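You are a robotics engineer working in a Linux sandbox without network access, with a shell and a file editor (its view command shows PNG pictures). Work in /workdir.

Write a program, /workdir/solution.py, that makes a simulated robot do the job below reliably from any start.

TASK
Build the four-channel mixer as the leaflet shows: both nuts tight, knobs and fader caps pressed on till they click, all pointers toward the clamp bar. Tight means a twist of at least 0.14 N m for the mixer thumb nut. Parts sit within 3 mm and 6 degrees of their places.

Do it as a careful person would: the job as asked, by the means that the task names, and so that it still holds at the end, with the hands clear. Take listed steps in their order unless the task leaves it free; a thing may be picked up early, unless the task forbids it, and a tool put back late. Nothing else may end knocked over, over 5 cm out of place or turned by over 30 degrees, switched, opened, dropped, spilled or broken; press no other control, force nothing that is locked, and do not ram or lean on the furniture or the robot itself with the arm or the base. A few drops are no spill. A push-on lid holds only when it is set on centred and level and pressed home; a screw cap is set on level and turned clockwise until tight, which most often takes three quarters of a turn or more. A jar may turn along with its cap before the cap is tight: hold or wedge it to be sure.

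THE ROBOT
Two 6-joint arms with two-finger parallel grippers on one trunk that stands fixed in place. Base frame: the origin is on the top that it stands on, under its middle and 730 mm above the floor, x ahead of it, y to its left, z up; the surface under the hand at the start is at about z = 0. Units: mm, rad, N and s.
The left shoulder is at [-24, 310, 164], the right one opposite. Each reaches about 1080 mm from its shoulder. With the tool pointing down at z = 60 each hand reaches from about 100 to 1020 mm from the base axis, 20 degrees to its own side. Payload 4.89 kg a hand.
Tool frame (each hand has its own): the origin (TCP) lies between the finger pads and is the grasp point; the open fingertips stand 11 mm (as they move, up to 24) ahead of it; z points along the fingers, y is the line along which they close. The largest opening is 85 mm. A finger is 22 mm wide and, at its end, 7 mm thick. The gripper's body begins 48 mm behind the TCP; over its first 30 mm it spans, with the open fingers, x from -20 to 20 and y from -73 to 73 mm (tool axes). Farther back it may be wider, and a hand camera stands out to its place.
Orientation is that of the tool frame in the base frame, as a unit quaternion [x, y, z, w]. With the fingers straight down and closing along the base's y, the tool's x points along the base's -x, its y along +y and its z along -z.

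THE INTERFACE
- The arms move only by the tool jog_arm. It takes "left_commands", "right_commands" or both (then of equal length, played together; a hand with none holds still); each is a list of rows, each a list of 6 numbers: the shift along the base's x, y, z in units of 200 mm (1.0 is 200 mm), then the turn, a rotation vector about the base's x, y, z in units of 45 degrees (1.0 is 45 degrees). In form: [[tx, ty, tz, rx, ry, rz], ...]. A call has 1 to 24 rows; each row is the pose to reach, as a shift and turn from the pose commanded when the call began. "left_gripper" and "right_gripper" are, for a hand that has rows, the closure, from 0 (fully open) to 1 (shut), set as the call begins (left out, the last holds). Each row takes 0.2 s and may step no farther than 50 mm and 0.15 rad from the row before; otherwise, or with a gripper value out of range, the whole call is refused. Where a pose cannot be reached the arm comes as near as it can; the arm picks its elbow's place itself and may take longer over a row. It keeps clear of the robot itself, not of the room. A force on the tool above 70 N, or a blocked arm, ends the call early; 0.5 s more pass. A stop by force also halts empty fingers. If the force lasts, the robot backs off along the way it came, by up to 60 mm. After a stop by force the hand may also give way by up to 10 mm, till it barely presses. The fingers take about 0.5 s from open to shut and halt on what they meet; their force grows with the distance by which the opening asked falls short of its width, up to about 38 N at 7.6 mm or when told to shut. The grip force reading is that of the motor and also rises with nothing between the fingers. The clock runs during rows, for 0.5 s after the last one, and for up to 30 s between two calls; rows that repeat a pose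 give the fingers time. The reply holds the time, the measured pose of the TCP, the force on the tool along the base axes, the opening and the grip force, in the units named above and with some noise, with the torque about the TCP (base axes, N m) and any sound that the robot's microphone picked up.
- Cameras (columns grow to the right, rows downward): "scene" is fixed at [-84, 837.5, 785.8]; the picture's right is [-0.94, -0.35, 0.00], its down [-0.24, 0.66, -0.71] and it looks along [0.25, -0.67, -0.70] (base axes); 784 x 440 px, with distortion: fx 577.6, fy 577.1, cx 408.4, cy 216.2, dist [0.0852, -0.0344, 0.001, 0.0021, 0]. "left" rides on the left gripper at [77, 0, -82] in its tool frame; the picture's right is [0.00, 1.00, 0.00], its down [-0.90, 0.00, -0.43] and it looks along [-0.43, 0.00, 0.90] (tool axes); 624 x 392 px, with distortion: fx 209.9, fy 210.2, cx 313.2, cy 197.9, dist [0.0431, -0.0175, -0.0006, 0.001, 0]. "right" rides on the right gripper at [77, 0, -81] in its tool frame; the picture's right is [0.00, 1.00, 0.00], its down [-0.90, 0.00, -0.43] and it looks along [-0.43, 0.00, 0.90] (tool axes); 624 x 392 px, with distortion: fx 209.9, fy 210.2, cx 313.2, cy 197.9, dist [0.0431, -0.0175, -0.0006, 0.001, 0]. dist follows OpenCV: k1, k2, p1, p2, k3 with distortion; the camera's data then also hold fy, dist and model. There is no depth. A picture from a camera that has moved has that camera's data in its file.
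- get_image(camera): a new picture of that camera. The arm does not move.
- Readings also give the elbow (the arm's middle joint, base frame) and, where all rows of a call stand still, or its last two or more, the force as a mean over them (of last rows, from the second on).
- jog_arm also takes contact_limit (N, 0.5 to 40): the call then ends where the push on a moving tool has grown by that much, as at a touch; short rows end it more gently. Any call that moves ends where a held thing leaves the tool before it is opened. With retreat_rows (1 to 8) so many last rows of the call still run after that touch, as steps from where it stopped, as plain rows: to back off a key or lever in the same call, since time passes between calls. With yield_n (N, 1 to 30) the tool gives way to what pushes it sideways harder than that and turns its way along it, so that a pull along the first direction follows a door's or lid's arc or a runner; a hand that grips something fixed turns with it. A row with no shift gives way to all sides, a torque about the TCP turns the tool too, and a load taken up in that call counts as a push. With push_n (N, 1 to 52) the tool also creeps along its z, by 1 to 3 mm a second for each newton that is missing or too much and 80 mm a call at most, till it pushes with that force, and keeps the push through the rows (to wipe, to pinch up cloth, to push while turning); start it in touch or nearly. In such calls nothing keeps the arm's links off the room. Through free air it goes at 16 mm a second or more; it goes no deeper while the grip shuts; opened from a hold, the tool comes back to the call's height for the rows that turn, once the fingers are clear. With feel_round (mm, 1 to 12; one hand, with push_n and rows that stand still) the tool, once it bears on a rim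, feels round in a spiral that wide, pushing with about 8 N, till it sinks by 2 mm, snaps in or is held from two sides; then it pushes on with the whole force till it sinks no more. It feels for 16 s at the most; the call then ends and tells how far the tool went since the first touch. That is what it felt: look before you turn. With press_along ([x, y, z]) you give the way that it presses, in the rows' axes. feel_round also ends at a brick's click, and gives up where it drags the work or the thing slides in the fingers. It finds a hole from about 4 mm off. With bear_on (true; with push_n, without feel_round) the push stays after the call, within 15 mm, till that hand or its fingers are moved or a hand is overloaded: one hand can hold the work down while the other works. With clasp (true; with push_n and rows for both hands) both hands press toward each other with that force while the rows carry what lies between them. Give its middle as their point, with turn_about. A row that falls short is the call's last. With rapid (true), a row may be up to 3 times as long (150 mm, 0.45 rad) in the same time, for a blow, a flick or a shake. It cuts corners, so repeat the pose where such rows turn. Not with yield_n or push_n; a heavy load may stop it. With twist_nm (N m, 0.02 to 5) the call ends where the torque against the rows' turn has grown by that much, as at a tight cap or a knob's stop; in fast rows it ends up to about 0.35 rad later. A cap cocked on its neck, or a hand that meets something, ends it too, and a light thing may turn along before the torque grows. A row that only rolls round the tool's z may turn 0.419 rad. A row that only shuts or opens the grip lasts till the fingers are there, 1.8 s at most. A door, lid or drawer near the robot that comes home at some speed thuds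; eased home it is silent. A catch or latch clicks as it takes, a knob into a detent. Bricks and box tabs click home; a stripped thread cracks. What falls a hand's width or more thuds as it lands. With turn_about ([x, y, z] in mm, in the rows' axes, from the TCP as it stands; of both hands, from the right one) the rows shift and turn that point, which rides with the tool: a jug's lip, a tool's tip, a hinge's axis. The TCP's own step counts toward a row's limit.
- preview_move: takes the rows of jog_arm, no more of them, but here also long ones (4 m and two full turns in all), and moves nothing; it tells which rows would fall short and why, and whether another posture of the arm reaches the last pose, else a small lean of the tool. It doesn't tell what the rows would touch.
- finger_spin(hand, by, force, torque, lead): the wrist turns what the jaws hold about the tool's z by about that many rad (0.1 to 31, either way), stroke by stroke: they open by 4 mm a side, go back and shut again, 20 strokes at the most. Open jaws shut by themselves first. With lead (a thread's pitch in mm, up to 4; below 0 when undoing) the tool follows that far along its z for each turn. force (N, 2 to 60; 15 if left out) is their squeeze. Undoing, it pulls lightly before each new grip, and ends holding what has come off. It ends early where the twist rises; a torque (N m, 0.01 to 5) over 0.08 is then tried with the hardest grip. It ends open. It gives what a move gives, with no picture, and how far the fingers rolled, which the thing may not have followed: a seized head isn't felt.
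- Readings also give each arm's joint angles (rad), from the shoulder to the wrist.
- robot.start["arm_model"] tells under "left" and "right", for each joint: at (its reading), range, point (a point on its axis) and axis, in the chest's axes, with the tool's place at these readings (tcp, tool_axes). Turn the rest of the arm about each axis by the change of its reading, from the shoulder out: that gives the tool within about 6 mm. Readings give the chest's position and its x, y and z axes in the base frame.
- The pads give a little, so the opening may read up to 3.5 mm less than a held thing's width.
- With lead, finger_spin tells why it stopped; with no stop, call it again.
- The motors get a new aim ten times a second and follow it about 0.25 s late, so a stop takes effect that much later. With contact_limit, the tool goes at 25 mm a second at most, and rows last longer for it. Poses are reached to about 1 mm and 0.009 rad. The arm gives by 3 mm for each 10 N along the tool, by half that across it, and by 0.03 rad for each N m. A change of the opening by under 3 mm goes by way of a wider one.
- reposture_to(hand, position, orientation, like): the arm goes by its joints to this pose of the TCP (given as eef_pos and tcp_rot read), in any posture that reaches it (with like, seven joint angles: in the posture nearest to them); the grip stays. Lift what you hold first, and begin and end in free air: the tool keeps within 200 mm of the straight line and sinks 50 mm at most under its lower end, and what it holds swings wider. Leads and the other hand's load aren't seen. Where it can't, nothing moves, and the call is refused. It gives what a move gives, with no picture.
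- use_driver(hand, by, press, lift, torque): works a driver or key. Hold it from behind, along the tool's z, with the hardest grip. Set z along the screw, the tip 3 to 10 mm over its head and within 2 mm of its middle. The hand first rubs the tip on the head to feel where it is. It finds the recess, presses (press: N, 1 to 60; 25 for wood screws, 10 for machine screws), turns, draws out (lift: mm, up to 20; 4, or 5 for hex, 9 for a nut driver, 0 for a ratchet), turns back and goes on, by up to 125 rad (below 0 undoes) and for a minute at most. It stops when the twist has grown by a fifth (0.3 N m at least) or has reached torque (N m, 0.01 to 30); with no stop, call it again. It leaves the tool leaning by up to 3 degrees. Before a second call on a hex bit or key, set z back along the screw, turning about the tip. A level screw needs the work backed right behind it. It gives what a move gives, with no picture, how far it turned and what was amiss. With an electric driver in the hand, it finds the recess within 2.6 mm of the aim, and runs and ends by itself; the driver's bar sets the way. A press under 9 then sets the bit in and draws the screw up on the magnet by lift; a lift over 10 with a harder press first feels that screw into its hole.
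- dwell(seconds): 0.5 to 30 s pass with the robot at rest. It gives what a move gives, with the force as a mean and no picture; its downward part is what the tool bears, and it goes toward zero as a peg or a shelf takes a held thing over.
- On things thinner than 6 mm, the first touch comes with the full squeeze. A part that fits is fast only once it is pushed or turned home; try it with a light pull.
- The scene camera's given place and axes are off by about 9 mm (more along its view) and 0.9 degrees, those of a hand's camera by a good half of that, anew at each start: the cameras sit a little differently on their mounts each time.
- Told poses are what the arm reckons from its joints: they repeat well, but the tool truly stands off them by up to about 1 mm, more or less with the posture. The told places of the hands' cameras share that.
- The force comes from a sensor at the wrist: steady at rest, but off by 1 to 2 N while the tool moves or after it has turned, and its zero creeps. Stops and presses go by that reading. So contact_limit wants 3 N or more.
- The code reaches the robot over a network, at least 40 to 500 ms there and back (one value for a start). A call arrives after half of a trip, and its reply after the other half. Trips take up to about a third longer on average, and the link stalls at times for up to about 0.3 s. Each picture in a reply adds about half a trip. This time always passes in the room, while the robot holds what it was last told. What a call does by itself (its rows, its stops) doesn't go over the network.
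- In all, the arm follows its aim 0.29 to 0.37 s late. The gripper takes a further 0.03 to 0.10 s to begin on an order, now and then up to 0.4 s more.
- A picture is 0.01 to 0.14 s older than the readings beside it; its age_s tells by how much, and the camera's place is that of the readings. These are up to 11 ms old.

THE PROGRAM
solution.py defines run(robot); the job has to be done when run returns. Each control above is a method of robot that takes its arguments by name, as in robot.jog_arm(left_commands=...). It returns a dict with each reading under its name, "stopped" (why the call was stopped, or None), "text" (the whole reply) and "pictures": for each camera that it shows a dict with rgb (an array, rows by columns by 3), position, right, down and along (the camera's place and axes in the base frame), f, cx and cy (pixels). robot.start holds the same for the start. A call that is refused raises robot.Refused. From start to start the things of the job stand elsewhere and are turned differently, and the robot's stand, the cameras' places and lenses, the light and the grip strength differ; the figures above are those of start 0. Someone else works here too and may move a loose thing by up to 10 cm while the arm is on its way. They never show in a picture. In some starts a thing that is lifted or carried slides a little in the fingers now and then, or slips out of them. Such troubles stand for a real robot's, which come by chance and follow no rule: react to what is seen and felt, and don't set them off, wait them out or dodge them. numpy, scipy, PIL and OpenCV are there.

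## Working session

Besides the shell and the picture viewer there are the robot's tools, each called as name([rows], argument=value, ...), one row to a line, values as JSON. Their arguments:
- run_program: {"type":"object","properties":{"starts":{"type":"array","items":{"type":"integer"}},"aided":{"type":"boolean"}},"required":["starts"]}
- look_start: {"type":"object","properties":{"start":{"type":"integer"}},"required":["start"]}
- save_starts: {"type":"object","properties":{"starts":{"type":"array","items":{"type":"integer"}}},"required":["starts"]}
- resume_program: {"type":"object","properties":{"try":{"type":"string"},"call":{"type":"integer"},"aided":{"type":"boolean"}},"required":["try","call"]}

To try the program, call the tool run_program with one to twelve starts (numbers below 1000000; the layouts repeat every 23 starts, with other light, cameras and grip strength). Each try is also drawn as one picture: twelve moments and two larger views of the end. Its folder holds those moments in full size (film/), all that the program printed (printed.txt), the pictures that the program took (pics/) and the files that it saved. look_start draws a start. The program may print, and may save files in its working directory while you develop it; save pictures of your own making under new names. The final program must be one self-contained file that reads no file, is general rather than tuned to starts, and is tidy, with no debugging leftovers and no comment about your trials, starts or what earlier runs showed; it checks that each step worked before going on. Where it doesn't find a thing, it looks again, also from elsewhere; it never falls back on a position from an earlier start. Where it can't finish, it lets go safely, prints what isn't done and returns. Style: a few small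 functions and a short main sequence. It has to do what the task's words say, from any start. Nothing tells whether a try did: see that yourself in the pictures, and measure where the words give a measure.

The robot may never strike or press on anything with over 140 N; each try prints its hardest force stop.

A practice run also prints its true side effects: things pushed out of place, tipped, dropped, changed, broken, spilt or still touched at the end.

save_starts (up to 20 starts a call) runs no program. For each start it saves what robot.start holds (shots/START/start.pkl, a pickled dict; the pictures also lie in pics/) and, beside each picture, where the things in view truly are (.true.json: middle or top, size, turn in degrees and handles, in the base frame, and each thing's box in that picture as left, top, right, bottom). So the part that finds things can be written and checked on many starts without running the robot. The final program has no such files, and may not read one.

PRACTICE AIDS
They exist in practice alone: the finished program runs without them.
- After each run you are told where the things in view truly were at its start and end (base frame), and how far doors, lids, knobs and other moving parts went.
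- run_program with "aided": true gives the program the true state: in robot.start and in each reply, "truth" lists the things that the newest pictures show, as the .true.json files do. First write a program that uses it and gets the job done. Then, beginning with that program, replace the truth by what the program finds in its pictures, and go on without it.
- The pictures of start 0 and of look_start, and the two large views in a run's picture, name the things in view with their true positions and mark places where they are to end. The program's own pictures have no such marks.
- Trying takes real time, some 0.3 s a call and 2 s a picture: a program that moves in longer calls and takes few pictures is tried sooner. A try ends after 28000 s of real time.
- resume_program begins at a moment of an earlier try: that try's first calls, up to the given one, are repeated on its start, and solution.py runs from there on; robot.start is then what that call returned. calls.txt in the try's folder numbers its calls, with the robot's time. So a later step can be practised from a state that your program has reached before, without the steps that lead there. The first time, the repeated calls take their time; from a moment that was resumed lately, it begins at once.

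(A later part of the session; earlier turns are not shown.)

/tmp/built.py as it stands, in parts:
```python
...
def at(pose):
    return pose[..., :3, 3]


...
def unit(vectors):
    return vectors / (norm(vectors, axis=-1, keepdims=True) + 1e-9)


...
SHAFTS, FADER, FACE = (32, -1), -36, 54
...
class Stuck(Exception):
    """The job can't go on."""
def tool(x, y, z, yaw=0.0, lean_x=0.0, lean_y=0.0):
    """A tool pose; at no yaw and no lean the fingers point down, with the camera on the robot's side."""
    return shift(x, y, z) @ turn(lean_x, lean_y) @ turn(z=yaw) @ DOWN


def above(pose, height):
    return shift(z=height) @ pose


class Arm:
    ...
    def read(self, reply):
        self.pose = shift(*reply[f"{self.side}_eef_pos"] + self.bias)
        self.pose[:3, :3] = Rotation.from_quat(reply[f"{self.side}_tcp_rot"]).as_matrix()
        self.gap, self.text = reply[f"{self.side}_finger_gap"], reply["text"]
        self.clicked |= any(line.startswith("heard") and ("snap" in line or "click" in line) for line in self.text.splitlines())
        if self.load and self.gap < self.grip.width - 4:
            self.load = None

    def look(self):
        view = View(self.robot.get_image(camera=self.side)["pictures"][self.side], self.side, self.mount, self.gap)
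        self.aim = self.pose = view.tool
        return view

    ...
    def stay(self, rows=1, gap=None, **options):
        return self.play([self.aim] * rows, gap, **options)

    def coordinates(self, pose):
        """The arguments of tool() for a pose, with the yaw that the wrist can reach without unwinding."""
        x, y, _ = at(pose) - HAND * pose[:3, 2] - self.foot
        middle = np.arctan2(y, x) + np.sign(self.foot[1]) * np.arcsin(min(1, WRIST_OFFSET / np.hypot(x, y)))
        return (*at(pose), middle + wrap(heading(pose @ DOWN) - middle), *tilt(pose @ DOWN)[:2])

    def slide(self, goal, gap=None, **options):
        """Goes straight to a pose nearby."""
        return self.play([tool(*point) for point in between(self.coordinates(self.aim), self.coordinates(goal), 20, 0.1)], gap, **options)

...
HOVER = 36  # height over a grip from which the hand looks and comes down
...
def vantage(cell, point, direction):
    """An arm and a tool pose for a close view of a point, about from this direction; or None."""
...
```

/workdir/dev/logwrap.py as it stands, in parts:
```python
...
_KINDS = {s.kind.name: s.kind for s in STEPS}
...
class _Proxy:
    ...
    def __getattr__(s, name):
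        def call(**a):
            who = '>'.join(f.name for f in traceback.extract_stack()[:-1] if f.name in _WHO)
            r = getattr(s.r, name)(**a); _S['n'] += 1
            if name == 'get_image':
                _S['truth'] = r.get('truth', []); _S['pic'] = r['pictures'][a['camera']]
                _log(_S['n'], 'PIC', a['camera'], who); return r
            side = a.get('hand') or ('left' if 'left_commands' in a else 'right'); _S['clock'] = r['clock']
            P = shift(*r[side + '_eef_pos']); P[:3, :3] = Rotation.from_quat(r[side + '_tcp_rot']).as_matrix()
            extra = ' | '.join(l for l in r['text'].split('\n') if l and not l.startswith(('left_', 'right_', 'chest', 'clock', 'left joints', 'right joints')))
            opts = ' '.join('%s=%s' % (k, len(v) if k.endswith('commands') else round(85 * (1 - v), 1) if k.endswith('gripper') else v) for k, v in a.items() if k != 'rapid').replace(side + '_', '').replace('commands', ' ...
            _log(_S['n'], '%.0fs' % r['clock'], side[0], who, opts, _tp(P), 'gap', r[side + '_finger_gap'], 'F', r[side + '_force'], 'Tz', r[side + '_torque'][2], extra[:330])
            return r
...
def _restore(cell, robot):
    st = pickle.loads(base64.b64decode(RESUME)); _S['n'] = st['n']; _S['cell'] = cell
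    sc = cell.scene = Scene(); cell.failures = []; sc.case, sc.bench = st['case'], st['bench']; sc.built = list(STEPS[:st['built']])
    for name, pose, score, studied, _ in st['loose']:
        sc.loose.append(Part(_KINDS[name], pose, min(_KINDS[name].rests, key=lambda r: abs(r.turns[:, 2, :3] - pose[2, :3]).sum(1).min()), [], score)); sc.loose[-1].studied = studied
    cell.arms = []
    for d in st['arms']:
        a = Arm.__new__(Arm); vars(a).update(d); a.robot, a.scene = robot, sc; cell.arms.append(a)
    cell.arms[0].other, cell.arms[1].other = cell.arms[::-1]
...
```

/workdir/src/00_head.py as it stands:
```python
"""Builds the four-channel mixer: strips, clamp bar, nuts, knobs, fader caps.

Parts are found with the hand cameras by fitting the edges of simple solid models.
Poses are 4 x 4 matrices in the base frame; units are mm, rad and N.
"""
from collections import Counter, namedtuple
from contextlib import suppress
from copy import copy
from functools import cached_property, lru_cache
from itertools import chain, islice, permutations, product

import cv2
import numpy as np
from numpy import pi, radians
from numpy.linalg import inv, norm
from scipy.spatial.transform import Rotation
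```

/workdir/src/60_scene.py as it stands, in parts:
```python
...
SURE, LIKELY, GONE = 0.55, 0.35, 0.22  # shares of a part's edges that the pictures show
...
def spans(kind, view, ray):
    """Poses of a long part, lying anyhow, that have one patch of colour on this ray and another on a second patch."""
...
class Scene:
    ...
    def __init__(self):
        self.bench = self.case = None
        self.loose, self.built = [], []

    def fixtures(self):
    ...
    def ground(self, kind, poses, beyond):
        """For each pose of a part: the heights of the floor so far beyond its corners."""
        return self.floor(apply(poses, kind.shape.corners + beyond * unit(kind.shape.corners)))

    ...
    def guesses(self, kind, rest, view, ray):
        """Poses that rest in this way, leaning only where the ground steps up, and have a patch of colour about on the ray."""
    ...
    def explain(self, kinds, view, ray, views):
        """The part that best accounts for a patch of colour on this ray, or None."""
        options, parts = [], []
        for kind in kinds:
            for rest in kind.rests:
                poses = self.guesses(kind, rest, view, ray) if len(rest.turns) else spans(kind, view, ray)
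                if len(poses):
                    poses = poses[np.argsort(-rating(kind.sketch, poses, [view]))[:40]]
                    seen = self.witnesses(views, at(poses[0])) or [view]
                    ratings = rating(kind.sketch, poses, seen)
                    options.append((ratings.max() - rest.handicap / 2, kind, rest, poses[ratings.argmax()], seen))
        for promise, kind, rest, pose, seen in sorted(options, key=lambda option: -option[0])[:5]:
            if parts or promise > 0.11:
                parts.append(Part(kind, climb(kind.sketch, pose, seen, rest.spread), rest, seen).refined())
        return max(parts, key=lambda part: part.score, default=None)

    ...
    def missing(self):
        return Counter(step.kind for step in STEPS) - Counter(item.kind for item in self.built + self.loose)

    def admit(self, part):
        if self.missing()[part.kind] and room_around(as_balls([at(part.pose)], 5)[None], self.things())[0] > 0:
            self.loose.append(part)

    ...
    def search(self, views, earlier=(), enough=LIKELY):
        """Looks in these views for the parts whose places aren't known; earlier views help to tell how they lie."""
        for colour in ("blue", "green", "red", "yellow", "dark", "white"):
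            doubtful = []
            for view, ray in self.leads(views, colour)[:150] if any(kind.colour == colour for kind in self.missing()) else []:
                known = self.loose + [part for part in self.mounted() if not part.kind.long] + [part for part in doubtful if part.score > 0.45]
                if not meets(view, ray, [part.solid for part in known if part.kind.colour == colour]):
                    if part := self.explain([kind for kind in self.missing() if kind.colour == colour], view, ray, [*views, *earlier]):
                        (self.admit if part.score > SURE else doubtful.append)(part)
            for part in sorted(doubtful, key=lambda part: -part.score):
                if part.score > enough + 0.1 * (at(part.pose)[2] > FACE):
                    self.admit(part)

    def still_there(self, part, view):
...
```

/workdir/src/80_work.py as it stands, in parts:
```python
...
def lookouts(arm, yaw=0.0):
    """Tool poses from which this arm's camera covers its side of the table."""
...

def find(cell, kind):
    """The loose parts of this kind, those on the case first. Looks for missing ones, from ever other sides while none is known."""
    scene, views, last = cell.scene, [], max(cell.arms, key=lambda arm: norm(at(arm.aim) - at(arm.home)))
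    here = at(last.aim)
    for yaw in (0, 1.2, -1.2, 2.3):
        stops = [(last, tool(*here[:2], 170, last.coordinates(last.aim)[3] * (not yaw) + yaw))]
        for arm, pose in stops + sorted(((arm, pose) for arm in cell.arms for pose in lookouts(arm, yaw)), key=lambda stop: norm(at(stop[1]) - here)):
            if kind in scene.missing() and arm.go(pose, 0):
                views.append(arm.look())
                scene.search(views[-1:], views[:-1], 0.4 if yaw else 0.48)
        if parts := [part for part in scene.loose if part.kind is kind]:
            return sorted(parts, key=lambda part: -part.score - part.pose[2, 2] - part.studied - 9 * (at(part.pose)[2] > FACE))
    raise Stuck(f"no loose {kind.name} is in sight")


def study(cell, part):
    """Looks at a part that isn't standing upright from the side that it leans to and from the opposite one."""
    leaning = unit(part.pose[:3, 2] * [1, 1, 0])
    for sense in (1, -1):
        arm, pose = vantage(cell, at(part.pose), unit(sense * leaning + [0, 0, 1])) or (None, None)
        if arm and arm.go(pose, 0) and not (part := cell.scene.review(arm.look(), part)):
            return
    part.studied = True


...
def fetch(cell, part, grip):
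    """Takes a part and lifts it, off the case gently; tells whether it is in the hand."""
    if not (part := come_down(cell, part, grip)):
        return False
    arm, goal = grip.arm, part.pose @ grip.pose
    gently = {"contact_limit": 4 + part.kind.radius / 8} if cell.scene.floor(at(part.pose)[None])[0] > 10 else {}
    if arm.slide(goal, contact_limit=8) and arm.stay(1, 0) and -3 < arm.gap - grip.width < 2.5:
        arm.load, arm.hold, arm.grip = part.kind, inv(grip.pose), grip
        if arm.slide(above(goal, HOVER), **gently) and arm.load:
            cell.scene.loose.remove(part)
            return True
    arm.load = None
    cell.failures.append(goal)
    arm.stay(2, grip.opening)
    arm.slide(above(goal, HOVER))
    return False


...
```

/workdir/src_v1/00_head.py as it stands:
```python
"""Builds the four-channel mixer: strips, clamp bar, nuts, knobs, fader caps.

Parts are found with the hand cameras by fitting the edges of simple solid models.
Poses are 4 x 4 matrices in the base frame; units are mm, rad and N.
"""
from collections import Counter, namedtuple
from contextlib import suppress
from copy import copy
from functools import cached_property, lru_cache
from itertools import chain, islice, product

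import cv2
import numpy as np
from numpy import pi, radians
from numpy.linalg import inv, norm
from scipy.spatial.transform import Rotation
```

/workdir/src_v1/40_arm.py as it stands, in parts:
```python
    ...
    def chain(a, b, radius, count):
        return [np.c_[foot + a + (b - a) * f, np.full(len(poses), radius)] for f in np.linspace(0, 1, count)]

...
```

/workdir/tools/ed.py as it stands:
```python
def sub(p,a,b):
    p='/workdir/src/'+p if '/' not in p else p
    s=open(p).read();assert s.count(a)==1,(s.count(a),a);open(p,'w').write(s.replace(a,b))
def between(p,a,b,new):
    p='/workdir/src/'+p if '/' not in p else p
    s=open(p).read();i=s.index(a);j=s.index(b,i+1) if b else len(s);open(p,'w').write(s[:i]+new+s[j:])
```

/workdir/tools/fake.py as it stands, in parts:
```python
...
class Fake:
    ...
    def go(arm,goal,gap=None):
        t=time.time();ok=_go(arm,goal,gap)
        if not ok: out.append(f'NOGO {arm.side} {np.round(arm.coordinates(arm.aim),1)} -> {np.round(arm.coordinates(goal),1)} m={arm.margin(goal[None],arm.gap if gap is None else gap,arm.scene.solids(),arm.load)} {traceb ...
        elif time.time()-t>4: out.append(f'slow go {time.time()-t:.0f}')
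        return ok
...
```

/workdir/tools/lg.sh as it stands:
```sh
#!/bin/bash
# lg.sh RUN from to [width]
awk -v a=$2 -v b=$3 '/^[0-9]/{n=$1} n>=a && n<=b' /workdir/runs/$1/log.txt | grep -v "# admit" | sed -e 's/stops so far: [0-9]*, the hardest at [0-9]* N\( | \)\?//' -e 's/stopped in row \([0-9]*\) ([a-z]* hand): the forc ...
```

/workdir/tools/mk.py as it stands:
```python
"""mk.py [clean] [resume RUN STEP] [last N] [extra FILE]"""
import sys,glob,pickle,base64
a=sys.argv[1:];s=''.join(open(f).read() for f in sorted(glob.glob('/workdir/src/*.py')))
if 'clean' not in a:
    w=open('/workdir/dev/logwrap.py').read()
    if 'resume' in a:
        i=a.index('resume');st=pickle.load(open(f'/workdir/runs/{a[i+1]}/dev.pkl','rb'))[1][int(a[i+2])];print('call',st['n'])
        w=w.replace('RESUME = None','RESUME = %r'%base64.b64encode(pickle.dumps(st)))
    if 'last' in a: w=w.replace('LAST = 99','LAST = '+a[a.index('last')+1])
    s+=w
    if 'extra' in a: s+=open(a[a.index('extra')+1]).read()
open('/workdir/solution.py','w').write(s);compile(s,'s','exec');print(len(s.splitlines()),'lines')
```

```bash
cd /workdir && cat > /tmp/e.py <<'E'
exec(open('tools/ed.py').read())
sub('src/60_scene.py','''                poses = self.guesses(kind, rest, view, ray) if len(rest.turns) else spans(kind, view, ray)
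''','''                poses = self.guesses(kind, rest, view, ray) if len(rest.turns) else spans(kind, view, ray)
                poses = poses[at(poses)[:, 2] < self.ground(kind, poses, 0).max(1) + 15 - kind.shape.corners[:, 2].min()]
''')
sub('src/60_scene.py','''        self.loose, self.built = [], []
''','''        self.loose, self.built, self.doubts = [], [], []
''')
sub('src/60_scene.py','''            for part in sorted(doubtful, key=lambda part: -part.score):
                if part.score > enough + 0.1 * (at(part.pose)[2] > FACE):
                    self.admit(part)
''','''            for part in doubtful:
                part.score -= 0.1 * (at(part.pose)[2] > FACE)
            for part in sorted(doubtful, key=lambda part: -part.score):
                (self.admit if part.score > enough else self.doubts.append)(part)

    def likeliest_doubts(self, kind):
        """Gives, and forgets, the few best sightings of this kind that were too faint to be believed."""
        for _ in range(3):
            if part := max((part for part in self.doubts if part.kind is kind and part.score > GONE), key=lambda part: part.score, default=None):
                self.doubts = [other for other in self.doubts if other.kind is not kind or norm(at(other.pose) - at(part.pose)) > 20]
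                yield part
''')
between('src/80_work.py','def find(cell, kind):','def study(cell, part):','''def search_stops(cell, kind, last, here, yaw):
    """Arms and poses to look for a part from: over where the last hand was, close to faint sightings, and all over the table."""
    def close_ups():
        return filter(None, (vantage(cell, at(part.pose), unit(part.pose[:3, 2] + [0, 0, 2])) for part in cell.scene.likeliest_doubts(kind)))

    tour = sorted(((arm, pose) for arm in cell.arms for pose in lookouts(arm, yaw)), key=lambda stop: norm(at(stop[1]) - here[:3]))
    return chain([(last, tool(*here[:2], 170, yaw or here[3]))], close_ups(), tour, close_ups())


def find(cell, kind):
    """The loose parts of this kind, those on the case first. Looks for missing ones, from ever other sides while none is known."""
    scene, views, last = cell.scene, [], max(cell.arms, key=lambda arm: norm(at(arm.aim) - at(arm.home)))
    here = last.coordinates(last.aim)
    for yaw in (0, 1.2, -1.2, 2.3):
        for arm, pose in takewhile(lambda _: kind in scene.missing(), search_stops(cell, kind, last, here, yaw)):
            if arm.go(pose, 0):
                views.append(arm.look())
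                scene.search(views[-1:], views[:-1], 0.38 if yaw else 0.45)
        if parts := [part for part in scene.loose if part.kind is kind]:
            return sorted(parts, key=lambda part: -part.score - part.pose[2, 2] - part.studied - 9 * (at(part.pose)[2] > FACE))
    raise Stuck(f"no loose {kind.name} is in sight")


''')
sub('src/00_head.py','permutations, product','permutations, product, takewhile')
sub('src/80_work.py','''    if arm.slide(goal, contact_limit=8) and arm.stay(1, 0) and -3 < arm.gap - grip.width < 2.5:
        arm.load, arm.hold, arm.grip = part.kind, inv(grip.pose), grip
        if arm.slide(above(goal, HOVER), **gently) and arm.load:
            cell.scene.loose.remove(part)
            return True
    arm.load = None
''','''    if arm.slide(goal, contact_limit=8) and arm.stay(1, 0) and -3 < arm.gap - grip.width < 2.5:
        arm.load, arm.hold, arm.grip = part.kind, inv(grip.pose), grip
    lifted = arm.load and arm.slide(above(goal, HOVER), **gently) and arm.load
    if lifted or arm.gap < 3:
        cell.scene.loose.remove(part)
    if lifted:
        return True
    arm.load = None
''')
sub('dev/logwrap.py','''            r = getattr(s.r, name)(**a); _S['n'] += 1
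''','''            if _S['clock'] > _S.get('limit', 1650) and not _S.get('over'): _S['over'] = 1; raise Stuck('dev time limit')
            r = getattr(s.r, name)(**a); _S['n'] += 1
''')
sub('dev/logwrap.py','min(_KINDS[name].rests, key','min([r for r in _KINDS[name].rests if len(r.turns)], key')
E
cat tools/ed.py; python /tmp/e.py; grep -n "def study" -B3 src/80_work.py | head; (python tools/inv.py 6 8 10 11 > /tmp/i1.txt 2>&1 &) ; timeout 550 python tools/fake.py 21 16 19 11 14 3; cat /tmp/i1.txt
```

```text
def sub(p,a,b):
    p='/workdir/src/'+p if '/' not in p else p
    s=open(p).read();assert s.count(a)==1,(s.count(a),a);open(p,'w').write(s.replace(a,b))
def between(p,a,b,new):
    p='/workdir/src/'+p if '/' not in p else p
    s=open(p).read();i=s.index(a);j=s.index(b,i+1) if b else len(s);open(p,'w').write(s[:i]+new+s[j:])
121-    raise Stuck(f"no loose {kind.name} is in sight")
122-
123-
124:def study(cell, part):
== 21
The mixer is built.
   red strip at [194. 245.  43.] tilt 0: left w37 c1.0 [ 1.55  0.26 -0.  ] -> [149.28 130.76  51.31   1.82   0.25   0.06] 5s
   clamp bar at [ 181. -199.    5.] tilt 0: right w0 c2.7 [0.   0.   0.25] -> [ 161.32 -173.03   36.73    0.      0.      0.25] 20s
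   thumb nut at [ 280. -447.   16.] tilt 0: right w21.3 c1.6 [1.96 0.24 0.1 ] -> [ 319.84 -261.44   39.83    2.26    0.2     0.17] 3s
   yellow knob at [ 477. -215.    9.] tilt 0: right w15.2 c1.2 [ 0.25  0.06 -0.25] -> [121.03 -83.59  31.23   0.65   0.16  -0.21] 3s
   green knob at [  90. -227.    9.] tilt 0: right w15.2 c1.5 [ 2.07 -0.46 -0.25] -> [128.42 -77.92  31.16   0.65  -0.32   0.42] 3s
   blue knob at [ 384. -495.    8.] tilt 90: right w15.2 c2.3 [ 1.34  0.51 -0.12] -> [ 351.57 -309.92   31.02    1.18   -0.97    0.4 ] 2s
   fader cap at [ 241. -402.   16.] tilt 0: right w12 c2.0 [ 1.28 -0.5   0.15] -> [ 323.48 -255.32   40.06    1.01   -0.44    0.28] 1s
   fader cap at [116. -12.   7.] tilt 0: right w12 c1.7 [ 0.17 -0.09  0.52] -> [136.28  51.81  31.14   0.    -0.     0.52] 1s
   fader cap at [ 472. -328.    7.] tilt 0: right w12 c1.6 [ 0.06  0.01 -0.26] -> [ 315.65 -262.9    39.6    -1.51   -0.26   -0.02] 1s
   sim 647 calls 334 pics 94 cpu 50
== 16
The mixer is built.
   green strip at [312. 431.  19.] tilt 84: left w34 c5.1 [0.   0.11 0.  ] -> [116.54  80.57  36.    -1.48   0.01  -0.11] 3s
   green strip at [134. 100.  18.] tilt 84: left w8 c4.0 [ 0.09 -0.04  0.41] -> [339.91 273.77  65.9    1.23   0.99  -0.35] 1s
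   clamp bar at [ 447. -369.    5.] tilt 0: right w0 c1.7 [-0. -0. -0.] -> [ 420.83 -383.88   34.78   -0.     -0.     -0.  ] 13s
   red knob at [ 164. -217.    9.] tilt 0: right w15.2 c1.0 [-2.16 -0.22  0.15] -> [ 126.95 -113.57   31.08   -1.7    -0.26    0.03] 4s
   red knob at [ 231. -407.   17.] tilt 0: right w15.2 c1.4 [-2.91 -0.06  0.26] -> [ 254.24 -226.38   40.46   -1.7    -0.26    0.03] 4s
   yellow knob at [430. -13.   9.] tilt 0: right w15.2 c1.3 [1.76 0.26 0.05] -> [156.6  115.74  30.24   2.49   0.16   0.21] 4s
   green knob at [ 406. -177.    9.] tilt 0: right w15.2 c0.8 [0.1 0.  0. ] -> [ 271.12 -241.7    40.5    -0.13    0.      0.  ] 3s
   blue knob at [ 276. -345.   18.] tilt 0: right w15.2 c0.9 [ 0.11 -0.03  0.26] -> [ 271.06 -241.69   39.72   -0.13    0.03    0.26] 3s
   blue knob at [ 273. -476.    8.] tilt 0: right w15.2 c0.9 [-0.17  0.04  0.26] -> [ 259.73 -230.17   39.68   -0.13    0.03    0.26] 3s
   sim 683 calls 365 pics 102 cpu 54
== 19
The mixer is built.
   clamp bar at [ 183. -267.   14.] tilt 5: right w16 c1.7 [-0.02 -0.02  0.71] -> [126.04 120.36  24.79  -1.32   0.76   0.19] 3s
   thumb nut at [ 432. -434.    7.] tilt 0: right w21.3 c1.7 [-0.83 -0.19 -0.18] -> [ 319.77 -161.14   40.02   -0.89   -0.2    -0.17] 5s
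   red knob at [486. -18.   9.] tilt 0: right w15.2 c1.7 [ 0.2   0.05 -0.26] -> [ 313.6  -168.58   39.69    1.18    0.24   -0.1 ] 3s
   red knob at [ 225. -347.   18.] tilt 0: right w15.2 c1.6 [ 1.56 -0.52  0.  ] -> [ 273.54 -194.94   40.32    1.44   -0.52    0.07] 4s
   fader cap at [ 272. -327.   16.] tilt 0: right w12 c1.2 [-0.05  0.01  0.26] -> [ 272.87 -201.14   39.71    0.13   -0.03    0.26] 2s
   fader cap at [ 269. -379.    6.] tilt 90: right w0 c4.1 [0.79 0.18 0.18] -> [ 294.95 -393.48   37.34    0.79    0.18    0.18] 13s
   fader cap at [ 295. -394.    6.] tilt 90: right w20 c3.0 [-1.96 -0.24  0.1 ] -> [ 338.55 -175.92   39.88   -1.57   -0.26    0.  ] 4s
   fader cap at [ 339. -176.   15.] tilt 90: right w20 c3.7 [-1.57  1.05 -0.  ] -> [ 250.58 -181.51   35.27   -0.57   -0.28   -0.44] 2s
   sim 655 calls 333 pics 96 cpu 51
== 11
The mixer is built.
   blue strip at [249. 275.  43.] tilt 0: left w37 c0.8 [-0.    0.    0.26] -> [291.3  291.98  60.17  -0.    -0.     0.26] 6s
   clamp bar at [ 454. -148.    5.] tilt 0: right w0 c1.7 [-0. -0. -0.] -> [ 428.03 -162.66   34.78   -0.     -0.     -0.  ] 15s
   red knob at [ 182. -379.    8.] tilt 0: right w15.2 c1.8 [-2.66 -0.24  0.46] -> [ 259.58 -248.76   40.44   -1.7    -0.52    0.07] 3s
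   yellow knob at [ 142. -230.    8.] tilt 0: right w15.2 c1.1 [ 1.85 -0.25 -0.07] -> [ 314.27 -160.06   40.55    1.96   -0.24   -0.1 ] 3s
   yellow knob at [439.  41.   9.] tilt 0: right w15.2 c1.4 [ 1.34  0.25 -0.06] -> [ 320.92 -165.14   39.77    2.75    0.1     0.24] 3s
   blue knob at [ 218. -339.   17.] tilt 0: right w15.2 c1.6 [-2.28 -0.2   0.17] -> [ 257.39 -213.79   40.49   -2.23   -0.21    0.16] 3s
   fader cap at [ 445. -401.    7.] tilt 0: right w20 c1.4 [ 0.    0.   -0.26] -> [ 315.33 -162.88   39.67    0.06    0.02   -0.26] 2s
   fader cap at [172.  17.   6.] tilt 90: right w20 c2.7 [ 3.17  0.01 -0.26] -> [ 311.39 -155.96   39.04    2.58   -0.14   -0.22] 13s
   fader cap at [ 319. -161.   15.] tilt 90: right w20 c3.9 [ 2.58 -0.42 -0.66] -> [ 284.89 -176.93   30.04    2.07    0.69    0.38] 2s
   sim 666 calls 341 pics 96 cpu 63
== 14
The mixer is built.
   clamp bar at [ 453. -415.    9.] tilt 6: right w16 c2.0 [-1.01 -0.46 -0.16] -> [280.86 137.66  36.34  -0.17  -0.09  -0.52] 3s
   thumb nut at [ 267. -464.   16.] tilt 0: right w21.3 c1.7 [-2.4  -0.18  0.19] -> [ 274.28 -256.7    40.     -2.66   -0.12    0.23] 4s
   thumb nut at [ 168. -215.    7.] tilt 0: right w21.3 c1.8 [ 0.48 -0.12  0.23] -> [ 274.2  -256.62   40.      1.01   -0.22    0.14] 4s
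   red knob at [ 359. -485.    8.] tilt 90: right w15.2 c2.3 [1.61 0.52 0.02] -> [ 333.17 -309.32   31.42    1.96   -0.97   -0.4 ] 2s
   yellow knob at [ 216. -551.    8.] tilt 0: right w15.2 c1.6 [-0.01  0.    0.26] -> [ 318.26 -263.61   40.55   -0.39    0.1     0.24] 3s
   yellow knob at [   3. -174.    9.] tilt 0: right w15.2 c1.2 [ 0.5  -0.13  0.23] -> [ 141.98 -156.42   31.87    1.18   -0.24    0.1 ] 3s
   fader cap at [ 214. -415.   16.] tilt 0: right w12 c1.9 [ 0.37 -0.19  0.49] -> [ 280.27 -253.4    40.22    0.5    -0.25    0.46] 1s
   fader cap at [ 284. -397.   16.] tilt 0: right w20 c1.5 [ 0.71 -0.17  0.2 ] -> [ 301.85 -295.01   39.65    0.94   -0.21    0.15] 1s
   fader cap at [  75. -244.    7.] tilt 0: right w20 c2.2 [ 1.5  -0.52  0.04] -> [ 270.74 -250.71   40.04    2.07   -0.46   -0.25] 1s
   sim 640 calls 339 pics 94 cpu 34
== 3
The mixer is built.
   yellow strip at [462. -36.  34.] tilt 0: right w37 c3.2 [ 1.39  0.75 -0.26] -> [ 282.14 -145.1    53.49    0.05   -0.08   -0.79] 6s
   green strip at [208. 478.  34.] tilt 0: left w37 c1.1 [-0.26  0.13  0.51] -> [296.5  358.17  58.64  -0.34   0.17   0.49] 4s
   clamp bar at [ 144. -286.   11.] tilt 4: right w16 c3.1 [-0.22  0.17  0.97] -> [ 285.8  -273.7    30.24   -1.12    0.94    0.45] 2s
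   yellow knob at [ 475. -223.    9.] tilt 0: right w15.2 c1.2 [-0.17 -0.04 -0.26] -> [ 313.87 -160.51   39.62   -0.13   -0.03   -0.26] 3s
   green knob at [ 290. -406.    9.] tilt 0: right w15.2 c1.1 [ 0.09 -0.02  0.26] -> [ 259.02 -216.21   40.26    0.13   -0.03    0.26] 3s
   fader cap at [ 262. -367.   16.] tilt 0: right w12 c1.6 [-3.18  0.01  0.26] -> [ 319.84 -161.15   39.72   -2.14   -0.22    0.14] 1s
   fader cap at [ 125. -234.    7.] tilt 0: right w20 c1.6 [-1.46 -0.26 -0.03] -> [ 274.28 -157.49   39.44   -1.07   -0.23   -0.13] 1s
   fader cap at [ 472. -134.    7.] tilt 0: right w20 c1.7 [ 0.41  0.11 -0.24] -> [ 315.62 -163.08   39.51    0.06    0.02   -0.26] 1s
   sim 640 calls 333 pics 90 cpu 29
6 t 3 84 [-0.9 -0.1] 0.12 ['thumb nut'] 
    ? fader cap 0.43 [  67. -256.    7.]
8 t 3 56 [0.2 0.8] 0.06  
    green knob 0.40 [ 0.4  0.2 -0.5  1.3  0.   0. ]
    ? fader cap 0.44 [329. 381.   6.]
10 t 4 64 [-0.8  0.4] -0.09  
11 t 4 30 [ 0.1 -0.6] 0.02  
```

```bash
cd /workdir && grep -h "by=" runs/018_start0/log.txt runs/018_start16/log.txt runs/018_start7/log.txt | cut -c1-420; ls runs/018_start0; grep -n "STEP" runs/018_start0/log.txt | head -20
```

```text
171 360s r screw_on hand=right by=4 force=20 torque=0.24 lead=0.8 [353.0 -63.8 88.8 y29 t0] gap 33.2 F [-1.6, 3.3, 0.6] Tz -0.04 fingers rolled: 0.349 | strokes: 2 | stopped: the twist at the wrist rose to the torque asked for
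209 502s r screw_on hand=right by=4 force=20 torque=0.24 lead=0.8 [353.8 128.5 88.8 y111 t1] gap 31.9 F [1.8, -4.7, -0.8] Tz 0.03 fingers rolled: 0.157 | strokes: 2 | stopped: the twist at the wrist rose to the torque asked for
204 474s r screw_on hand=right by=4 force=20 torque=0.24 lead=0.8 [352.4 -114.3 90.9 y36 t0] gap 32.5 F [-0.9, -0.9, -1.2] Tz 0.01 fingers rolled: 0.122 | strokes: 2 | stopped: the twist at the wrist rose to the torque asked for
242 618s r screw_on hand=right by=4 force=20 torque=0.24 lead=0.8 [352.2 76.8 91.2 y37 t0] gap 33.5 F [0.3, 0.8, 0.3] Tz 0.01 fingers rolled: 0.332 | strokes: 2 | stopped: the twist at the wrist rose to the torque asked for
158 363s r screw_on hand=right by=4 force=20 torque=0.24 lead=0.8 [354.3 -63.6 88.9 y34 t0] gap 33.6 F [-0.2, 0.0, 2.3] Tz 0.07 fingers rolled: 0.14 | strokes: 2 | stopped: the twist at the wrist rose to the torque asked for
209 560s r screw_on hand=right by=4 force=20 torque=0.24 lead=0.8 [354.6 127.5 88.6 y80 t0] gap 32.3 F [-0.3, 0.6, 5.0] Tz 0.14 fingers rolled: 3.997 | strokes: 5
210 587s r screw_on hand=right by=4 force=20 torque=0.24 lead=0.8 [355.0 128.4 88.8 y28 t0] gap 32.8 F [0.1, 0.6, 2.8] Tz 0.08 fingers rolled: 3.997 | strokes: 4
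211 624s r screw_on hand=right by=4 force=20 torque=0.24 lead=0.8 [354.7 127.8 88.6 y93 t0] gap 33.6 F [0.0, 0.7, 5.4] Tz 0.15 fingers rolled: 2.95 | strokes: 5 | stopped: the twist at the wrist rose to the torque asked for
calls.txt
dev.pkl
film
film.png
log.txt
pics
printed.txt
solution.py
60:=== STEP 0 red strip call 39 t 52.0
85:=== STEP 1 yellow strip call 52 t 98.6
110:=== STEP 2 green strip call 65 t 118.1
137:=== STEP 3 blue strip call 80 t 150.2
162:=== STEP 4 clamp bar call 93 t 171.8
240:=== STEP 5 thumb nut call 140 t 241.7
286:=== STEP 6 thumb nut call 174 t 362.9
336:=== STEP 7 red knob call 212 t 504.2
378:=== STEP 8 red knob call 237 t 549.2
403:=== STEP 9 yellow knob call 250 t 569.8
429:=== STEP 10 yellow knob call 264 t 590.1
454:=== STEP 11 green knob call 277 t 611.1
495:=== STEP 12 green knob call 301 t 651.2
536:=== STEP 13 blue knob call 325 t 686.9
578:=== STEP 14 blue knob call 350 t 728.5
651:=== STEP 15 fader cap call 393 t 812.9
693:=== STEP 16 fader cap call 418 t 853.0
734:=== STEP 17 fader cap call 441 t 884.1
777:=== STEP 18 fader cap call 466 t 921.1
```

```bash
cd /workdir && python tools/mk.py
```

```text
1501 lines
```

run_program(starts=[21,7,8,6], aided=true)

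```text
start 21: the program ran to its end; ended at 882 s after 458 calls; force stops 0; side effects: none; picture: runs/019_start21/film.png
truly, at the start (base frame, mm): red channel strip middle [193.0, 245.0, 35.0], turned -1.0 degrees; yellow channel strip middle [293.0, 95.0, 35.0], turned -91.0 degrees; green channel strip middle [291.0, 375.0, 31.0], turned -152.0 degrees; blue channel strip middle [293.0, 163.0, 35.0], turned -92.0 degrees; clamp bar middle [180.0, -199.0, 5.0], turned 89.0 degrees; mixer thumb nut middle [466.0, -393.0, 7.0], turned -25.0 degrees; mixer thumb nut middle [280.0, -447.0, 16.0], turned 142.0 degrees; red mixer knob middle [439.0, -469.0, 9.0], turned -31.0 degrees; red mixer knob middle [446.0, -97.0, 9.0], turned 30.0 degrees; yellow mixer knob middle [476.0, -216.0, 9.0], turned 128.0 degrees; yellow mixer knob middle [416.0, -529.0, 9.0], turned -83.0 degrees; green mixer knob middle [90.0, -227.0, 9.0], turned -131.0 degrees; green mixer knob middle [417.0, -155.0, 9.0], turned 29.0 degrees; blue mixer knob middle [296.0, -537.0, 9.0], turned -74.0 degrees; blue mixer knob middle [383.0, -495.0, 8.0], turned 169.0 degrees; fader cap middle [116.0, -13.0, 7.0], turned -79.0 degrees
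truly, at the end (base frame, mm): red channel strip middle [289.0, -9.0, 46.0], turned -89.0 degrees; yellow channel strip middle [290.0, -46.0, 46.0], turned -89.0 degrees; green channel strip middle [291.0, -84.0, 46.0], turned -89.0 degrees; blue channel strip middle [291.0, -122.0, 46.0], turned -90.0 degrees; clamp bar middle [350.0, -65.0, 59.0], turned 91.0 degrees; mixer thumb nut middle [351.0, -161.0, 71.0], turned -43.0 degrees; mixer thumb nut middle [349.0, 31.0, 71.0], turned 132.0 degrees; red mixer knob middle [321.0, -8.0, 63.0], turned -89.0 degrees; red mixer knob middle [288.0, -9.0, 63.0], turned -87.0 degrees; yellow mixer knob middle [289.0, -46.0, 63.0], turned -87.0 degrees; yellow mixer knob middle [322.0, -46.0, 63.0], turned -87.0 degrees; green mixer knob middle [323.0, -84.0, 63.0], turned -89.0 degrees; green mixer knob middle [290.0, -84.0, 63.0], turned -89.0 degrees; blue mixer knob middle [323.0, -122.0, 63.0], turned -89.0 degrees; blue mixer knob middle [290.0, -122.0, 63.0], turned -90.0 degrees; fader cap middle [255.0, -85.0, 62.0], turned -90.0 degrees
A green knob is fast, but doesn't look right.
The mixer is built.
calls 458 clock 882.1 cpu 146

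start 7: the program ran to its end; ended at 1061 s after 447 calls; force stops 0; side effects: none; picture: runs/019_start7/film.png
truly, at the start (base frame, mm): red channel strip middle [293.0, 331.0, 35.0], turned -88.0 degrees; yellow channel strip middle [144.0, 206.0, 26.0], turned 160.0 degrees; green channel strip middle [325.0, 468.0, 31.0], turned -20.0 degrees; blue channel strip middle [293.0, 263.0, 35.0], turned -92.0 degrees; clamp bar middle [223.0, -392.0, 12.0], turned 85.0 degrees; mixer thumb nut middle [447.0, -266.0, 7.0], turned -97.0 degrees; mixer thumb nut middle [484.0, -95.0, 7.0], turned -6.0 degrees; red mixer knob middle [406.0, -148.0, 9.0], turned -179.0 degrees; red mixer knob middle [353.0, -398.0, 9.0], turned 91.0 degrees; yellow mixer knob middle [486.0, -348.0, 9.0], turned 115.0 degrees; yellow mixer knob middle [354.0, -272.0, 18.0], turned -5.0 degrees; green mixer knob middle [147.0, -136.0, 9.0], turned -30.0 degrees; green mixer knob middle [113.0, -22.0, 9.0], turned 78.0 degrees; blue mixer knob middle [434.0, -74.0, 9.0], turned -102.0 degrees; blue mixer knob middle [317.0, -318.0, 18.0], turned 79.0 degrees; fader cap middle [270.0, -419.0, 7.0], turned 31.0 degrees
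truly, at the end (base frame, mm): red channel strip middle [294.0, 90.0, 46.0], turned -91.0 degrees; yellow channel strip middle [294.0, 52.0, 46.0], turned -91.0 degrees; green channel strip middle [293.0, 14.0, 46.0], turned -91.0 degrees; blue channel strip middle [293.0, -24.0, 46.0], turned -91.0 degrees; clamp bar middle [354.0, 31.0, 59.0], turned 89.0 degrees; mixer thumb nut middle [352.0, -64.0, 71.0], turned -132.0 degrees; mixer thumb nut middle [355.0, 128.0, 71.0], turned -43.0 degrees; red mixer knob middle [293.0, 90.0, 63.0], turned -91.0 degrees; red mixer knob middle [326.0, 90.0, 63.0], turned -90.0 degrees; yellow mixer knob middle [326.0, 51.0, 63.0], turned -89.0 degrees; yellow mixer knob middle [293.0, 52.0, 63.0], turned -88.0 degrees; green mixer knob middle [292.0, 14.0, 63.0], turned -88.0 degrees; green mixer knob middle [325.0, 13.0, 63.0], turned -91.0 degrees; blue mixer knob middle [325.0, -25.0, 63.0], turned -92.0 degrees; blue mixer knob middle [292.0, -24.0, 63.0], turned -96.0 degrees; fader cap middle [257.0, -24.0, 62.0], turned 90.0 degrees
The mixer is built.
calls 447 clock 1060.6 cpu 117

start 8: the program ran to its end; ended at 1036 s after 450 calls; force stops 0; side effects: none; picture: runs/019_start8/film.png
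truly, at the start (base frame, mm): red channel strip middle [293.0, 181.0, 35.0], turned -88.0 degrees; yellow channel strip middle [293.0, 45.0, 35.0], turned -91.0 degrees; green channel strip middle [290.0, 326.0, 31.0], turned 152.0 degrees; blue channel strip middle [293.0, 113.0, 35.0], turned -92.0 degrees; clamp bar middle [217.0, -380.0, 14.0], turned -90.0 degrees; mixer thumb nut middle [407.0, -439.0, 11.0], turned -89.0 degrees; mixer thumb nut middle [458.0, -204.0, 7.0], turned 140.0 degrees; red mixer knob middle [293.0, -488.0, 18.0], turned 28.0 degrees; red mixer knob middle [440.0, -246.0, 9.0], turned 41.0 degrees; yellow mixer knob middle [144.0, -173.0, 9.0], turned -21.0 degrees; yellow mixer knob middle [111.0, -290.0, 9.0], turned -135.0 degrees; green mixer knob middle [430.0, -304.0, 9.0], turned -48.0 degrees; green mixer knob middle [463.0, -98.0, 9.0], turned 114.0 degrees; blue mixer knob middle [438.0, -439.0, 9.0], turned -70.0 degrees; blue mixer knob middle [484.0, -356.0, 9.0], turned -167.0 degrees; fader cap middle [296.0, -559.0, 7.0], turned -135.0 degrees
truly, at the end (base frame, mm): red channel strip middle [293.0, -61.0, 46.0], turned -90.0 degrees; yellow channel strip middle [294.0, -98.0, 46.0], turned -90.0 degrees; green channel strip middle [294.0, -136.0, 46.0], turned -90.0 degrees; blue channel strip middle [294.0, -174.0, 46.0], turned -90.0 degrees; clamp bar middle [353.0, -118.0, 59.0], turned -90.0 degrees; mixer thumb nut middle [353.0, -21.0, 71.0], turned 13.0 degrees; mixer thumb nut middle [354.0, -213.0, 71.0], turned 110.0 degrees; red mixer knob middle [292.0, -61.0, 63.0], turned -91.0 degrees; red mixer knob middle [325.0, -60.0, 63.0], turned -89.0 degrees; yellow mixer knob middle [326.0, -98.0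, 63.0], turned -90.0 degrees; yellow mixer knob middle [293.0, -98.0, 63.0], turned -89.0 degrees; green mixer knob middle [293.0, -136.0, 63.0], turned -88.0 degrees; green mixer knob middle [326.0, -136.0, 63.0], turned -94.0 degrees; blue mixer knob middle [326.0, -174.0, 63.0], turned -88.0 degrees; blue mixer knob middle [293.0, -174.0, 63.0], turned -88.0 degrees; fader cap middle [258.0, -136.0, 62.0], turned -89.0 degrees
The mixer is built.
calls 450 clock 1036.0 cpu 142

start 6: the program ran to its end; ended at 487 s after 223 calls; force stops 0; side effects: none; picture: runs/019_start6/film.png
truly, at the start (base frame, mm): red channel strip middle [255.0, 324.0, 35.0], turned 141.0 degrees; yellow channel strip middle [293.0, 95.0, 35.0], turned -91.0 degrees; green channel strip middle [359.0, 363.0, 32.0], turned 5.0 degrees; blue channel strip middle [293.0, 163.0, 35.0], turned -92.0 degrees; clamp bar middle [233.0, -393.0, 14.0], turned 94.0 degrees; mixer thumb nut middle [182.0, -418.0, 10.0], turned -98.0 degrees; mixer thumb nut middle [290.0, -520.0, 7.0], turned -170.0 degrees; red mixer knob middle [160.0, -216.0, 9.0], turned 43.0 degrees; red mixer knob middle [461.0, -167.0, 9.0], turned 69.0 degrees; yellow mixer knob middle [480.0, -479.0, 9.0], turned 163.0 degrees; yellow mixer knob middle [425.0, -213.0, 9.0], turned 150.0 degrees; green mixer knob middle [406.0, -400.0, 9.0], turned -15.0 degrees; blue mixer knob middle [457.0, -400.0, 9.0], turned 23.0 degrees; blue mixer knob middle [346.0, -501.0, 9.0], turned 15.0 degrees; fader cap middle [440.0, -327.0, 7.0], turned -157.0 degrees; fader cap middle [430.0, -253.0, 7.0], turned 100.0 degrees
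truly, at the end (base frame, mm): red channel strip middle [294.0, -12.0, 46.0], turned -91.0 degrees; yellow channel strip middle [294.0, -50.0, 46.0], turned -91.0 degrees; green channel strip middle [293.0, -88.0, 46.0], turned -91.0 degrees; blue channel strip middle [293.0, -127.0, 46.0], turned -91.0 degrees; clamp bar middle [354.0, -69.0, 59.0], turned 89.0 degrees; mixer thumb nut middle [182.0, -418.0, 10.0], turned -99.0 degrees; mixer thumb nut middle [353.0, -166.0, 71.0], turned 165.0 degrees; red mixer knob middle [160.0, -216.0, 9.0], turned 43.0 degrees; red mixer knob middle [461.0, -167.0, 9.0], turned 69.0 degrees; yellow mixer knob middle [480.0, -479.0, 9.0], turned 163.0 degrees; yellow mixer knob middle [425.0, -213.0, 9.0], turned 150.0 degrees; green mixer knob middle [406.0, -400.0, 9.0], turned -15.0 degrees; blue mixer knob middle [457.0, -400.0, 9.0], turned 23.0 degrees; blue mixer knob middle [346.0, -501.0, 9.0], turned 15.0 degrees; fader cap middle [440.0, -327.0, 7.0], turned -157.0 degrees; fader cap middle [430.0, -253.0, 7.0], turned 100.0 degrees
truly, parts that move: sliding door slides from 0 (shut) to 970 (open) mm: 970 at the start, 970 to 970 on the way, 970 at the end
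Stopped: no hand can get at the thumb nut. Not done: thumb nut, red knob, red knob, yellow knob, yellow knob, green knob, green knob, blue knob, blue knob, fader cap, fader cap, fader cap, fader cap.
calls 223 clock 486.8 cpu 218
```

```bash
cd /workdir; for s in 21 7 8 6; do echo == $s; grep -E "STEP|FAILED|NOPLAN|left the tool|NONE" runs/019_start$s/log.txt | cut -c1-150 | awk '/STEP/{printf "%s:%s ", $3, $NF; next}{print "\n" $0}'; done; tools/lg.sh 019_start6 196 230
```

```text
== 21
0:45.3 1:108.5 2:145.2 3:185.4 4:204.2 
   # fetch FAILED 
5:280.3 6:395.0 7:541.7 8:559.6 9:583.4 10:601.6 11:636.4 12:673.2 
   # sits_right FAILED E(0.7 -1.3 0.0 y-0.2 T0) 
13:691.0 14:708.8 15:754.1 16:788.6 17:805.3 18:842.7 == 7
0:54.1 1:105.9 2:152.4 3:175.9 4:197.7 
   # fetch FAILED 
5:252.8 
160 354s r screw_on g=19.0 n=16 [355.0 -63.1 88.7 y-26 t0] gap 22.1 F [-0.3, -0.9, -2.4] Tz -0.07 stopped in row 14 (right hand): the held thing left 
6:492.6 7:673.8 8:701.3 
   # fetch FAILED 
9:753.1 10:795.2 11:815.8 12:863.3 13:883.4 14:905.4 15:929.9 16:969.2 17:996.1 18:1017.6 == 8
0:66.1 
   # fetch FAILED 
1:124.5 2:148.6 3:176.2 4:208.6 5:254.5 6:383.6 7:606.7 8:634.3 9:679.1 10:701.2 11:745.3 12:795.3 13:817.5 14:842.1 15:886.7 
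   # fetch FAILED 
16:945.8 17:973.3 18:1002.5 == 6
0:50.0 1:117.4 
70 130s l line_up>go n=9 [300.3 9.6 189.9 y-0 t0] gap 0.0 F [0.4, 0.2, -0.5] Tz 0.0 stopped in row 6 (left hand): the held thing left the tool; the co

   # line_up FAILED 

   # build_in FAILED 
2:158.3 
105 196s l line_up>go n=16 [293.1 -87.5 141.6 y-180 t0] gap 0.0 F [-0.9, -0.6, -1.7] Tz 0.01 stopped in row 16 (left hand): the held thing left the to

   # line_up FAILED 

   # build_in FAILED 

118 229s l set_down>go n=2 [143.4 16.0 86.0 y-4 t0] gap 0.0 F [1.3, 2.7, 1.2] Tz -0.02 stopped in row 1 (left hand): the held thing left the tool; the
3:252.7 4:273.5 5:314.2 6:447.8 
   # plan thumb nut [182.2 -418.0 9.7 y-94 t47] s0.65 E(0.2 -0.0 -0.3 y0.0 T47) NOPLAN (127s cpu)
196 353s r screw_on>lower push_n=9 feel_round=3 n=5 [352.7 -166.2 97.0 y-81 t0] gap 21.6 F [0.2, -2.3, 0.8] Tz -0.01 the right: [-0.4, -1.2, -0.1] | stopped in row 5 (right hand): it sank and bears again, or is held from two sides
197 355s r screw_on push_n=5 n=8 [351.8 -165.6 96.9 y-137 t0] gap 21.6 F [-3.8, -2.8, 6.5] Tz 0.01 
198 357s r screw_on g=31.0 n=2 [351.8 -165.7 96.8 y-137 t0] gap 31.6 F [-0.5, 0.3, 2.2] Tz -0.01 
199 361s r screw_on g=31.0 n=16 [353.7 -165.7 95.1 y-177 t0] gap 31.6 F [2.8, -2.3, -14.5] Tz 0.03 
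200 365s r screw_on g=19.0 n=16 [353.5 -164.5 94.6 y-138 t0] gap 21.3 F [-0.5, 3.6, 1.8] Tz 0.02 
201 369s r screw_on g=31.0 n=16 [353.3 -165.5 94.0 y-177 t0] gap 30.8 F [2.9, -2.7, -15.1] Tz 0.03 
202 374s r screw_on g=19.0 n=16 [353.2 -164.9 93.6 y-138 t1] gap 22.1 F [-4.0, 3.2, 3.2] Tz 0.02 
203 378s r screw_on g=31.0 n=16 [353.7 -165.1 93.5 y-177 t0] gap 31.1 F [2.5, -2.7, -14.7] Tz 0.03 
204 382s r screw_on g=19.0 n=16 [352.2 -165.7 92.9 y-139 t1] gap 21.3 F [-5.0, -0.2, 2.9] Tz 0.02 
205 387s r screw_on g=31.0 n=16 [353.7 -165.5 92.8 y-177 t0] gap 30.8 F [2.9, -2.7, -14.8] Tz 0.04 
206 391s r screw_on g=19.0 n=16 [353.2 -164.6 91.9 y-139 t1] gap 21.6 F [-0.5, 3.9, 2.3] Tz 0.01 
207 396s r screw_on g=31.0 n=16 [354.0 -165.6 92.1 y-177 t0] gap 30.8 F [2.7, -2.3, -15.2] Tz 0.03 
208 400s r screw_on g=19.0 n=16 [353.4 -164.7 91.4 y-138 t0] gap 22.1 F [0.7, 2.9, 2.5] Tz 0.01 
209 404s r screw_on g=31.0 n=16 [353.7 -165.8 91.5 y-177 t0] gap 31.1 F [2.9, -2.8, -14.5] Tz 0.04 
210 408s r screw_on g=19.0 n=16 [353.2 -165.3 91.0 y-139 t1] gap 21.3 F [-3.9, 0.1, 2.8] Tz 0.02 
211 412s r screw_on g=31.0 n=16 [353.7 -165.0 91.4 y-177 t0] gap 30.8 F [3.1, -2.4, -15.0] Tz 0.03 
212 417s r screw_on g=19.0 n=16 [353.5 -164.9 91.2 y-138 t1] gap 21.6 F [-1.2, 0.9, 2.3] Tz -0.01 
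213 421s r screw_on g=31.0 n=16 [353.8 -165.5 90.7 y-177 t0] gap 30.8 F [2.5, -2.5, -15.0] Tz 0.02 
214 425s r screw_on g=19.0 n=16 [353.5 -164.8 90.8 y-138 t1] gap 21.6 F [0.7, 1.2, 2.5] Tz 0.03 
215 445s r screw_on hand=right by=4 force=35 torque=0.24 lead=0.8 [352.9 -165.2 90.6 y90 t0] gap 33.3 F [2.3, -1.7, -12.3] Tz 0.02 fingers rolled: 0.017 | strokes: 2 | stopped: the twist at the wrist rose to the torque asked for
   # screw_on OK 
216 447s r let_go g=39.3 n=2 [352.9 -165.2 90.6 y90 t0] gap 39.2 F [2.3, -2.1, -12.2] Tz 0.03 
217 448s r let_go n=2 [352.8 -165.2 126.6 y90 t0] gap 39.2 F [2.0, -1.8, -12.8] Tz 0.01 
218 PIC right 
   # follow_case True 294.1 -69.4 -0.60 
   # sits_right OK E(0.1 -0.6 -0.1 y4.4 T0) 
   # build_in OK 
=== STEP 6 thumb nut call 218 t 447.8
219 451s r study>go g=0.0 n=6 [182.1 -306.0 65.3 y90 t25] gap 0.0 F [2.9, -3.6, -11.6] Tz -0.21 
220 PIC right study
   # review thumb nut [181.7 -418.5 9.6 y-103 t48] s0.59 E(-0.3 -0.5 -0.4 y0.0 T47) -> True missing [] 
221 454s r study>go g=0.0 n=4 [242.2 -369.6 62.3 y120 t26] gap 0.0 F [2.2, -2.5, -12.6] Tz -0.19 
222 PIC right study
   # review thumb nut [182.1 -418.3 9.6 y-94 t48] s0.62 E(0.1 -0.3 -0.4 y0.0 T47) -> True missing [] 
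   # plan thumb nut [182.2 -418.0 9.7 y-94 t47] s0.65 E(0.2 -0.0 -0.3 y0.0 T47) NOPLAN (127s cpu)
223 487s r withdraw>go n=9 [330.2 -467.1 249.7 y0 t0] gap 0.0 F [0.9, -0.9, -6.2] Tz -0.02 
```

```bash
cd /workdir && for s in 21 7 8; do echo == $s; grep -E -B6 "fetch FAILED" runs/019_start$s/log.txt | grep -v admit | cut -c1-250; done
```

```text
== 21
   # review clamp bar [166.0 -225.0 5.0 y-1 t0] s1.00 E(0.0 -14.0 0.0 y0.2 T0) -> True missing [] 
   # plan clamp bar [163.5 -214.6 13.0 y178 t5] s0.41 E(-2.5 -3.6 8.0 y-0.6 T0) right w16 o28 c0.9 [161.7 -208.3 34.4 y88 t17] -> [298.1 -249.5 13.9 y100 t0] (4s cpu)
115 247s r fetch>come_down>go g=28.0 n=7 [161.5 -208.8 70.7 y88 t17] gap 28.5 F [0.2, -2.4, -4.4] Tz 0.04 
116 PIC right fetch>come_down
   # review clamp bar [163.5 -214.6 13.0 y178 t5] s0.41 E(-2.5 -3.6 8.0 y-0.6 T0) -> True missing [] 
   # fetch FAILED 
== 7
115 231s r set_down>let_go n=2 [329.6 -175.4 68.2 y160 t60] gap 28.3 F [-0.1, 0.7, -0.4] Tz -0.08 
   # plan clamp bar [295.1 -172.0 14.2 y71 t0] s1.00 E(-2.9 -5.0 -20.8 y7.4 T5) right w16 o28 c0.7 [295.1 -172.0 36.6 y161 t0] -> place 
116 233s r fetch>come_down>go g=28.0 n=5 [295.1 -172.1 72.5 y161 t0] gap 28.3 F [1.1, 1.1, -1.7] Tz -0.03 
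117 PIC right fetch>come_down
   # review clamp bar [295.1 -172.0 14.2 y71 t0] s1.00 E(-2.9 -8.0 0.2 y6.4 T0) -> True missing [] 
   # fetch FAILED 
--
   # review red knob [406.0 -148.2 8.5 y-83 t0] s0.63 E(0.0 -0.2 -0.5 y5.6 T0) -> True missing [] 
234 710s r fetch>come_down n=2 [401.0 -145.0 52.8 y157 t30] gap 27.3 F [-0.3, -0.7, 0.7] Tz 0.1 
235 712s r fetch contact_limit=8 n=2 [401.1 -145.2 35.8 y157 t30] gap 27.3 F [0.3, 0.0, 1.3] Tz 0.02 stopped in row 2 (right hand): the force on the tool changed by as much as was asked; the commanded pose now lies on the row's line, as far along as 
236 713s r fetch g=27.2 n=2 [401.1 -145.2 35.8 y157 t30] gap 27.3 F [0.2, 0.3, 0.7] Tz -0.01 
237 714s r fetch n=2 [401.0 -146.0 67.2 y158 t30] gap 27.3 F [0.2, 0.1, -0.5] Tz -0.04 
   # fetch FAILED 
== 8
=== STEP 0 red strip call 39 t 66.1
   # plan red strip [293.9 181.4 43.0 y2 t0] s0.68 E(0.9 0.4 0.0 y-0.0 T0) left w37 o49 c0.5 [293.9 181.4 60.9 y2 t0] -> place 
40 98s l fetch>come_down>go g=49.0 n=5 [293.2 181.3 96.7 y2 t0] gap 49.2 F [0.1, 0.4, 0.6] Tz 0.01 head pan, tilt: [0.01, 1.131]
41 PIC left fetch>come_down
   # review red strip [293.9 181.4 43.0 y2 t0] s0.68 E(far) -> False missing [] 
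   # fetch FAILED 
--
   # plan fader cap [58.9 -287.5 7.0 y56 t0] s0.61 E(far) right w12 o24 c2.4 [62.8 -281.6 31.2 y-124 t30] -> [309.2 -348.2 16.2 y14 t0] 
374 893s r fetch>come_down>go g=24.0 n=13 [63.0 -281.3 67.6 y-123 t30] gap 24.1 F [-0.3, 0.8, 1.8] Tz 0.01 head pan, tilt: [0.01, 1.131]
375 PIC right fetch>come_down
   # review fader cap [58.9 -287.5 7.0 y56 t0] s0.61 E(far) -> True missing [] 
376 896s r fetch>come_down n=1 [63.3 -281.3 67.4 y-123 t30] gap 24.1 F [-0.5, 0.9, 2.0] Tz 0.01 right hand out of reach, approached as far as the arm can: row 1 (row 1: the arm would meet the robot's body; short by 14.0 mm and 0.035 rad) | head pan, 
   # fetch FAILED 
```

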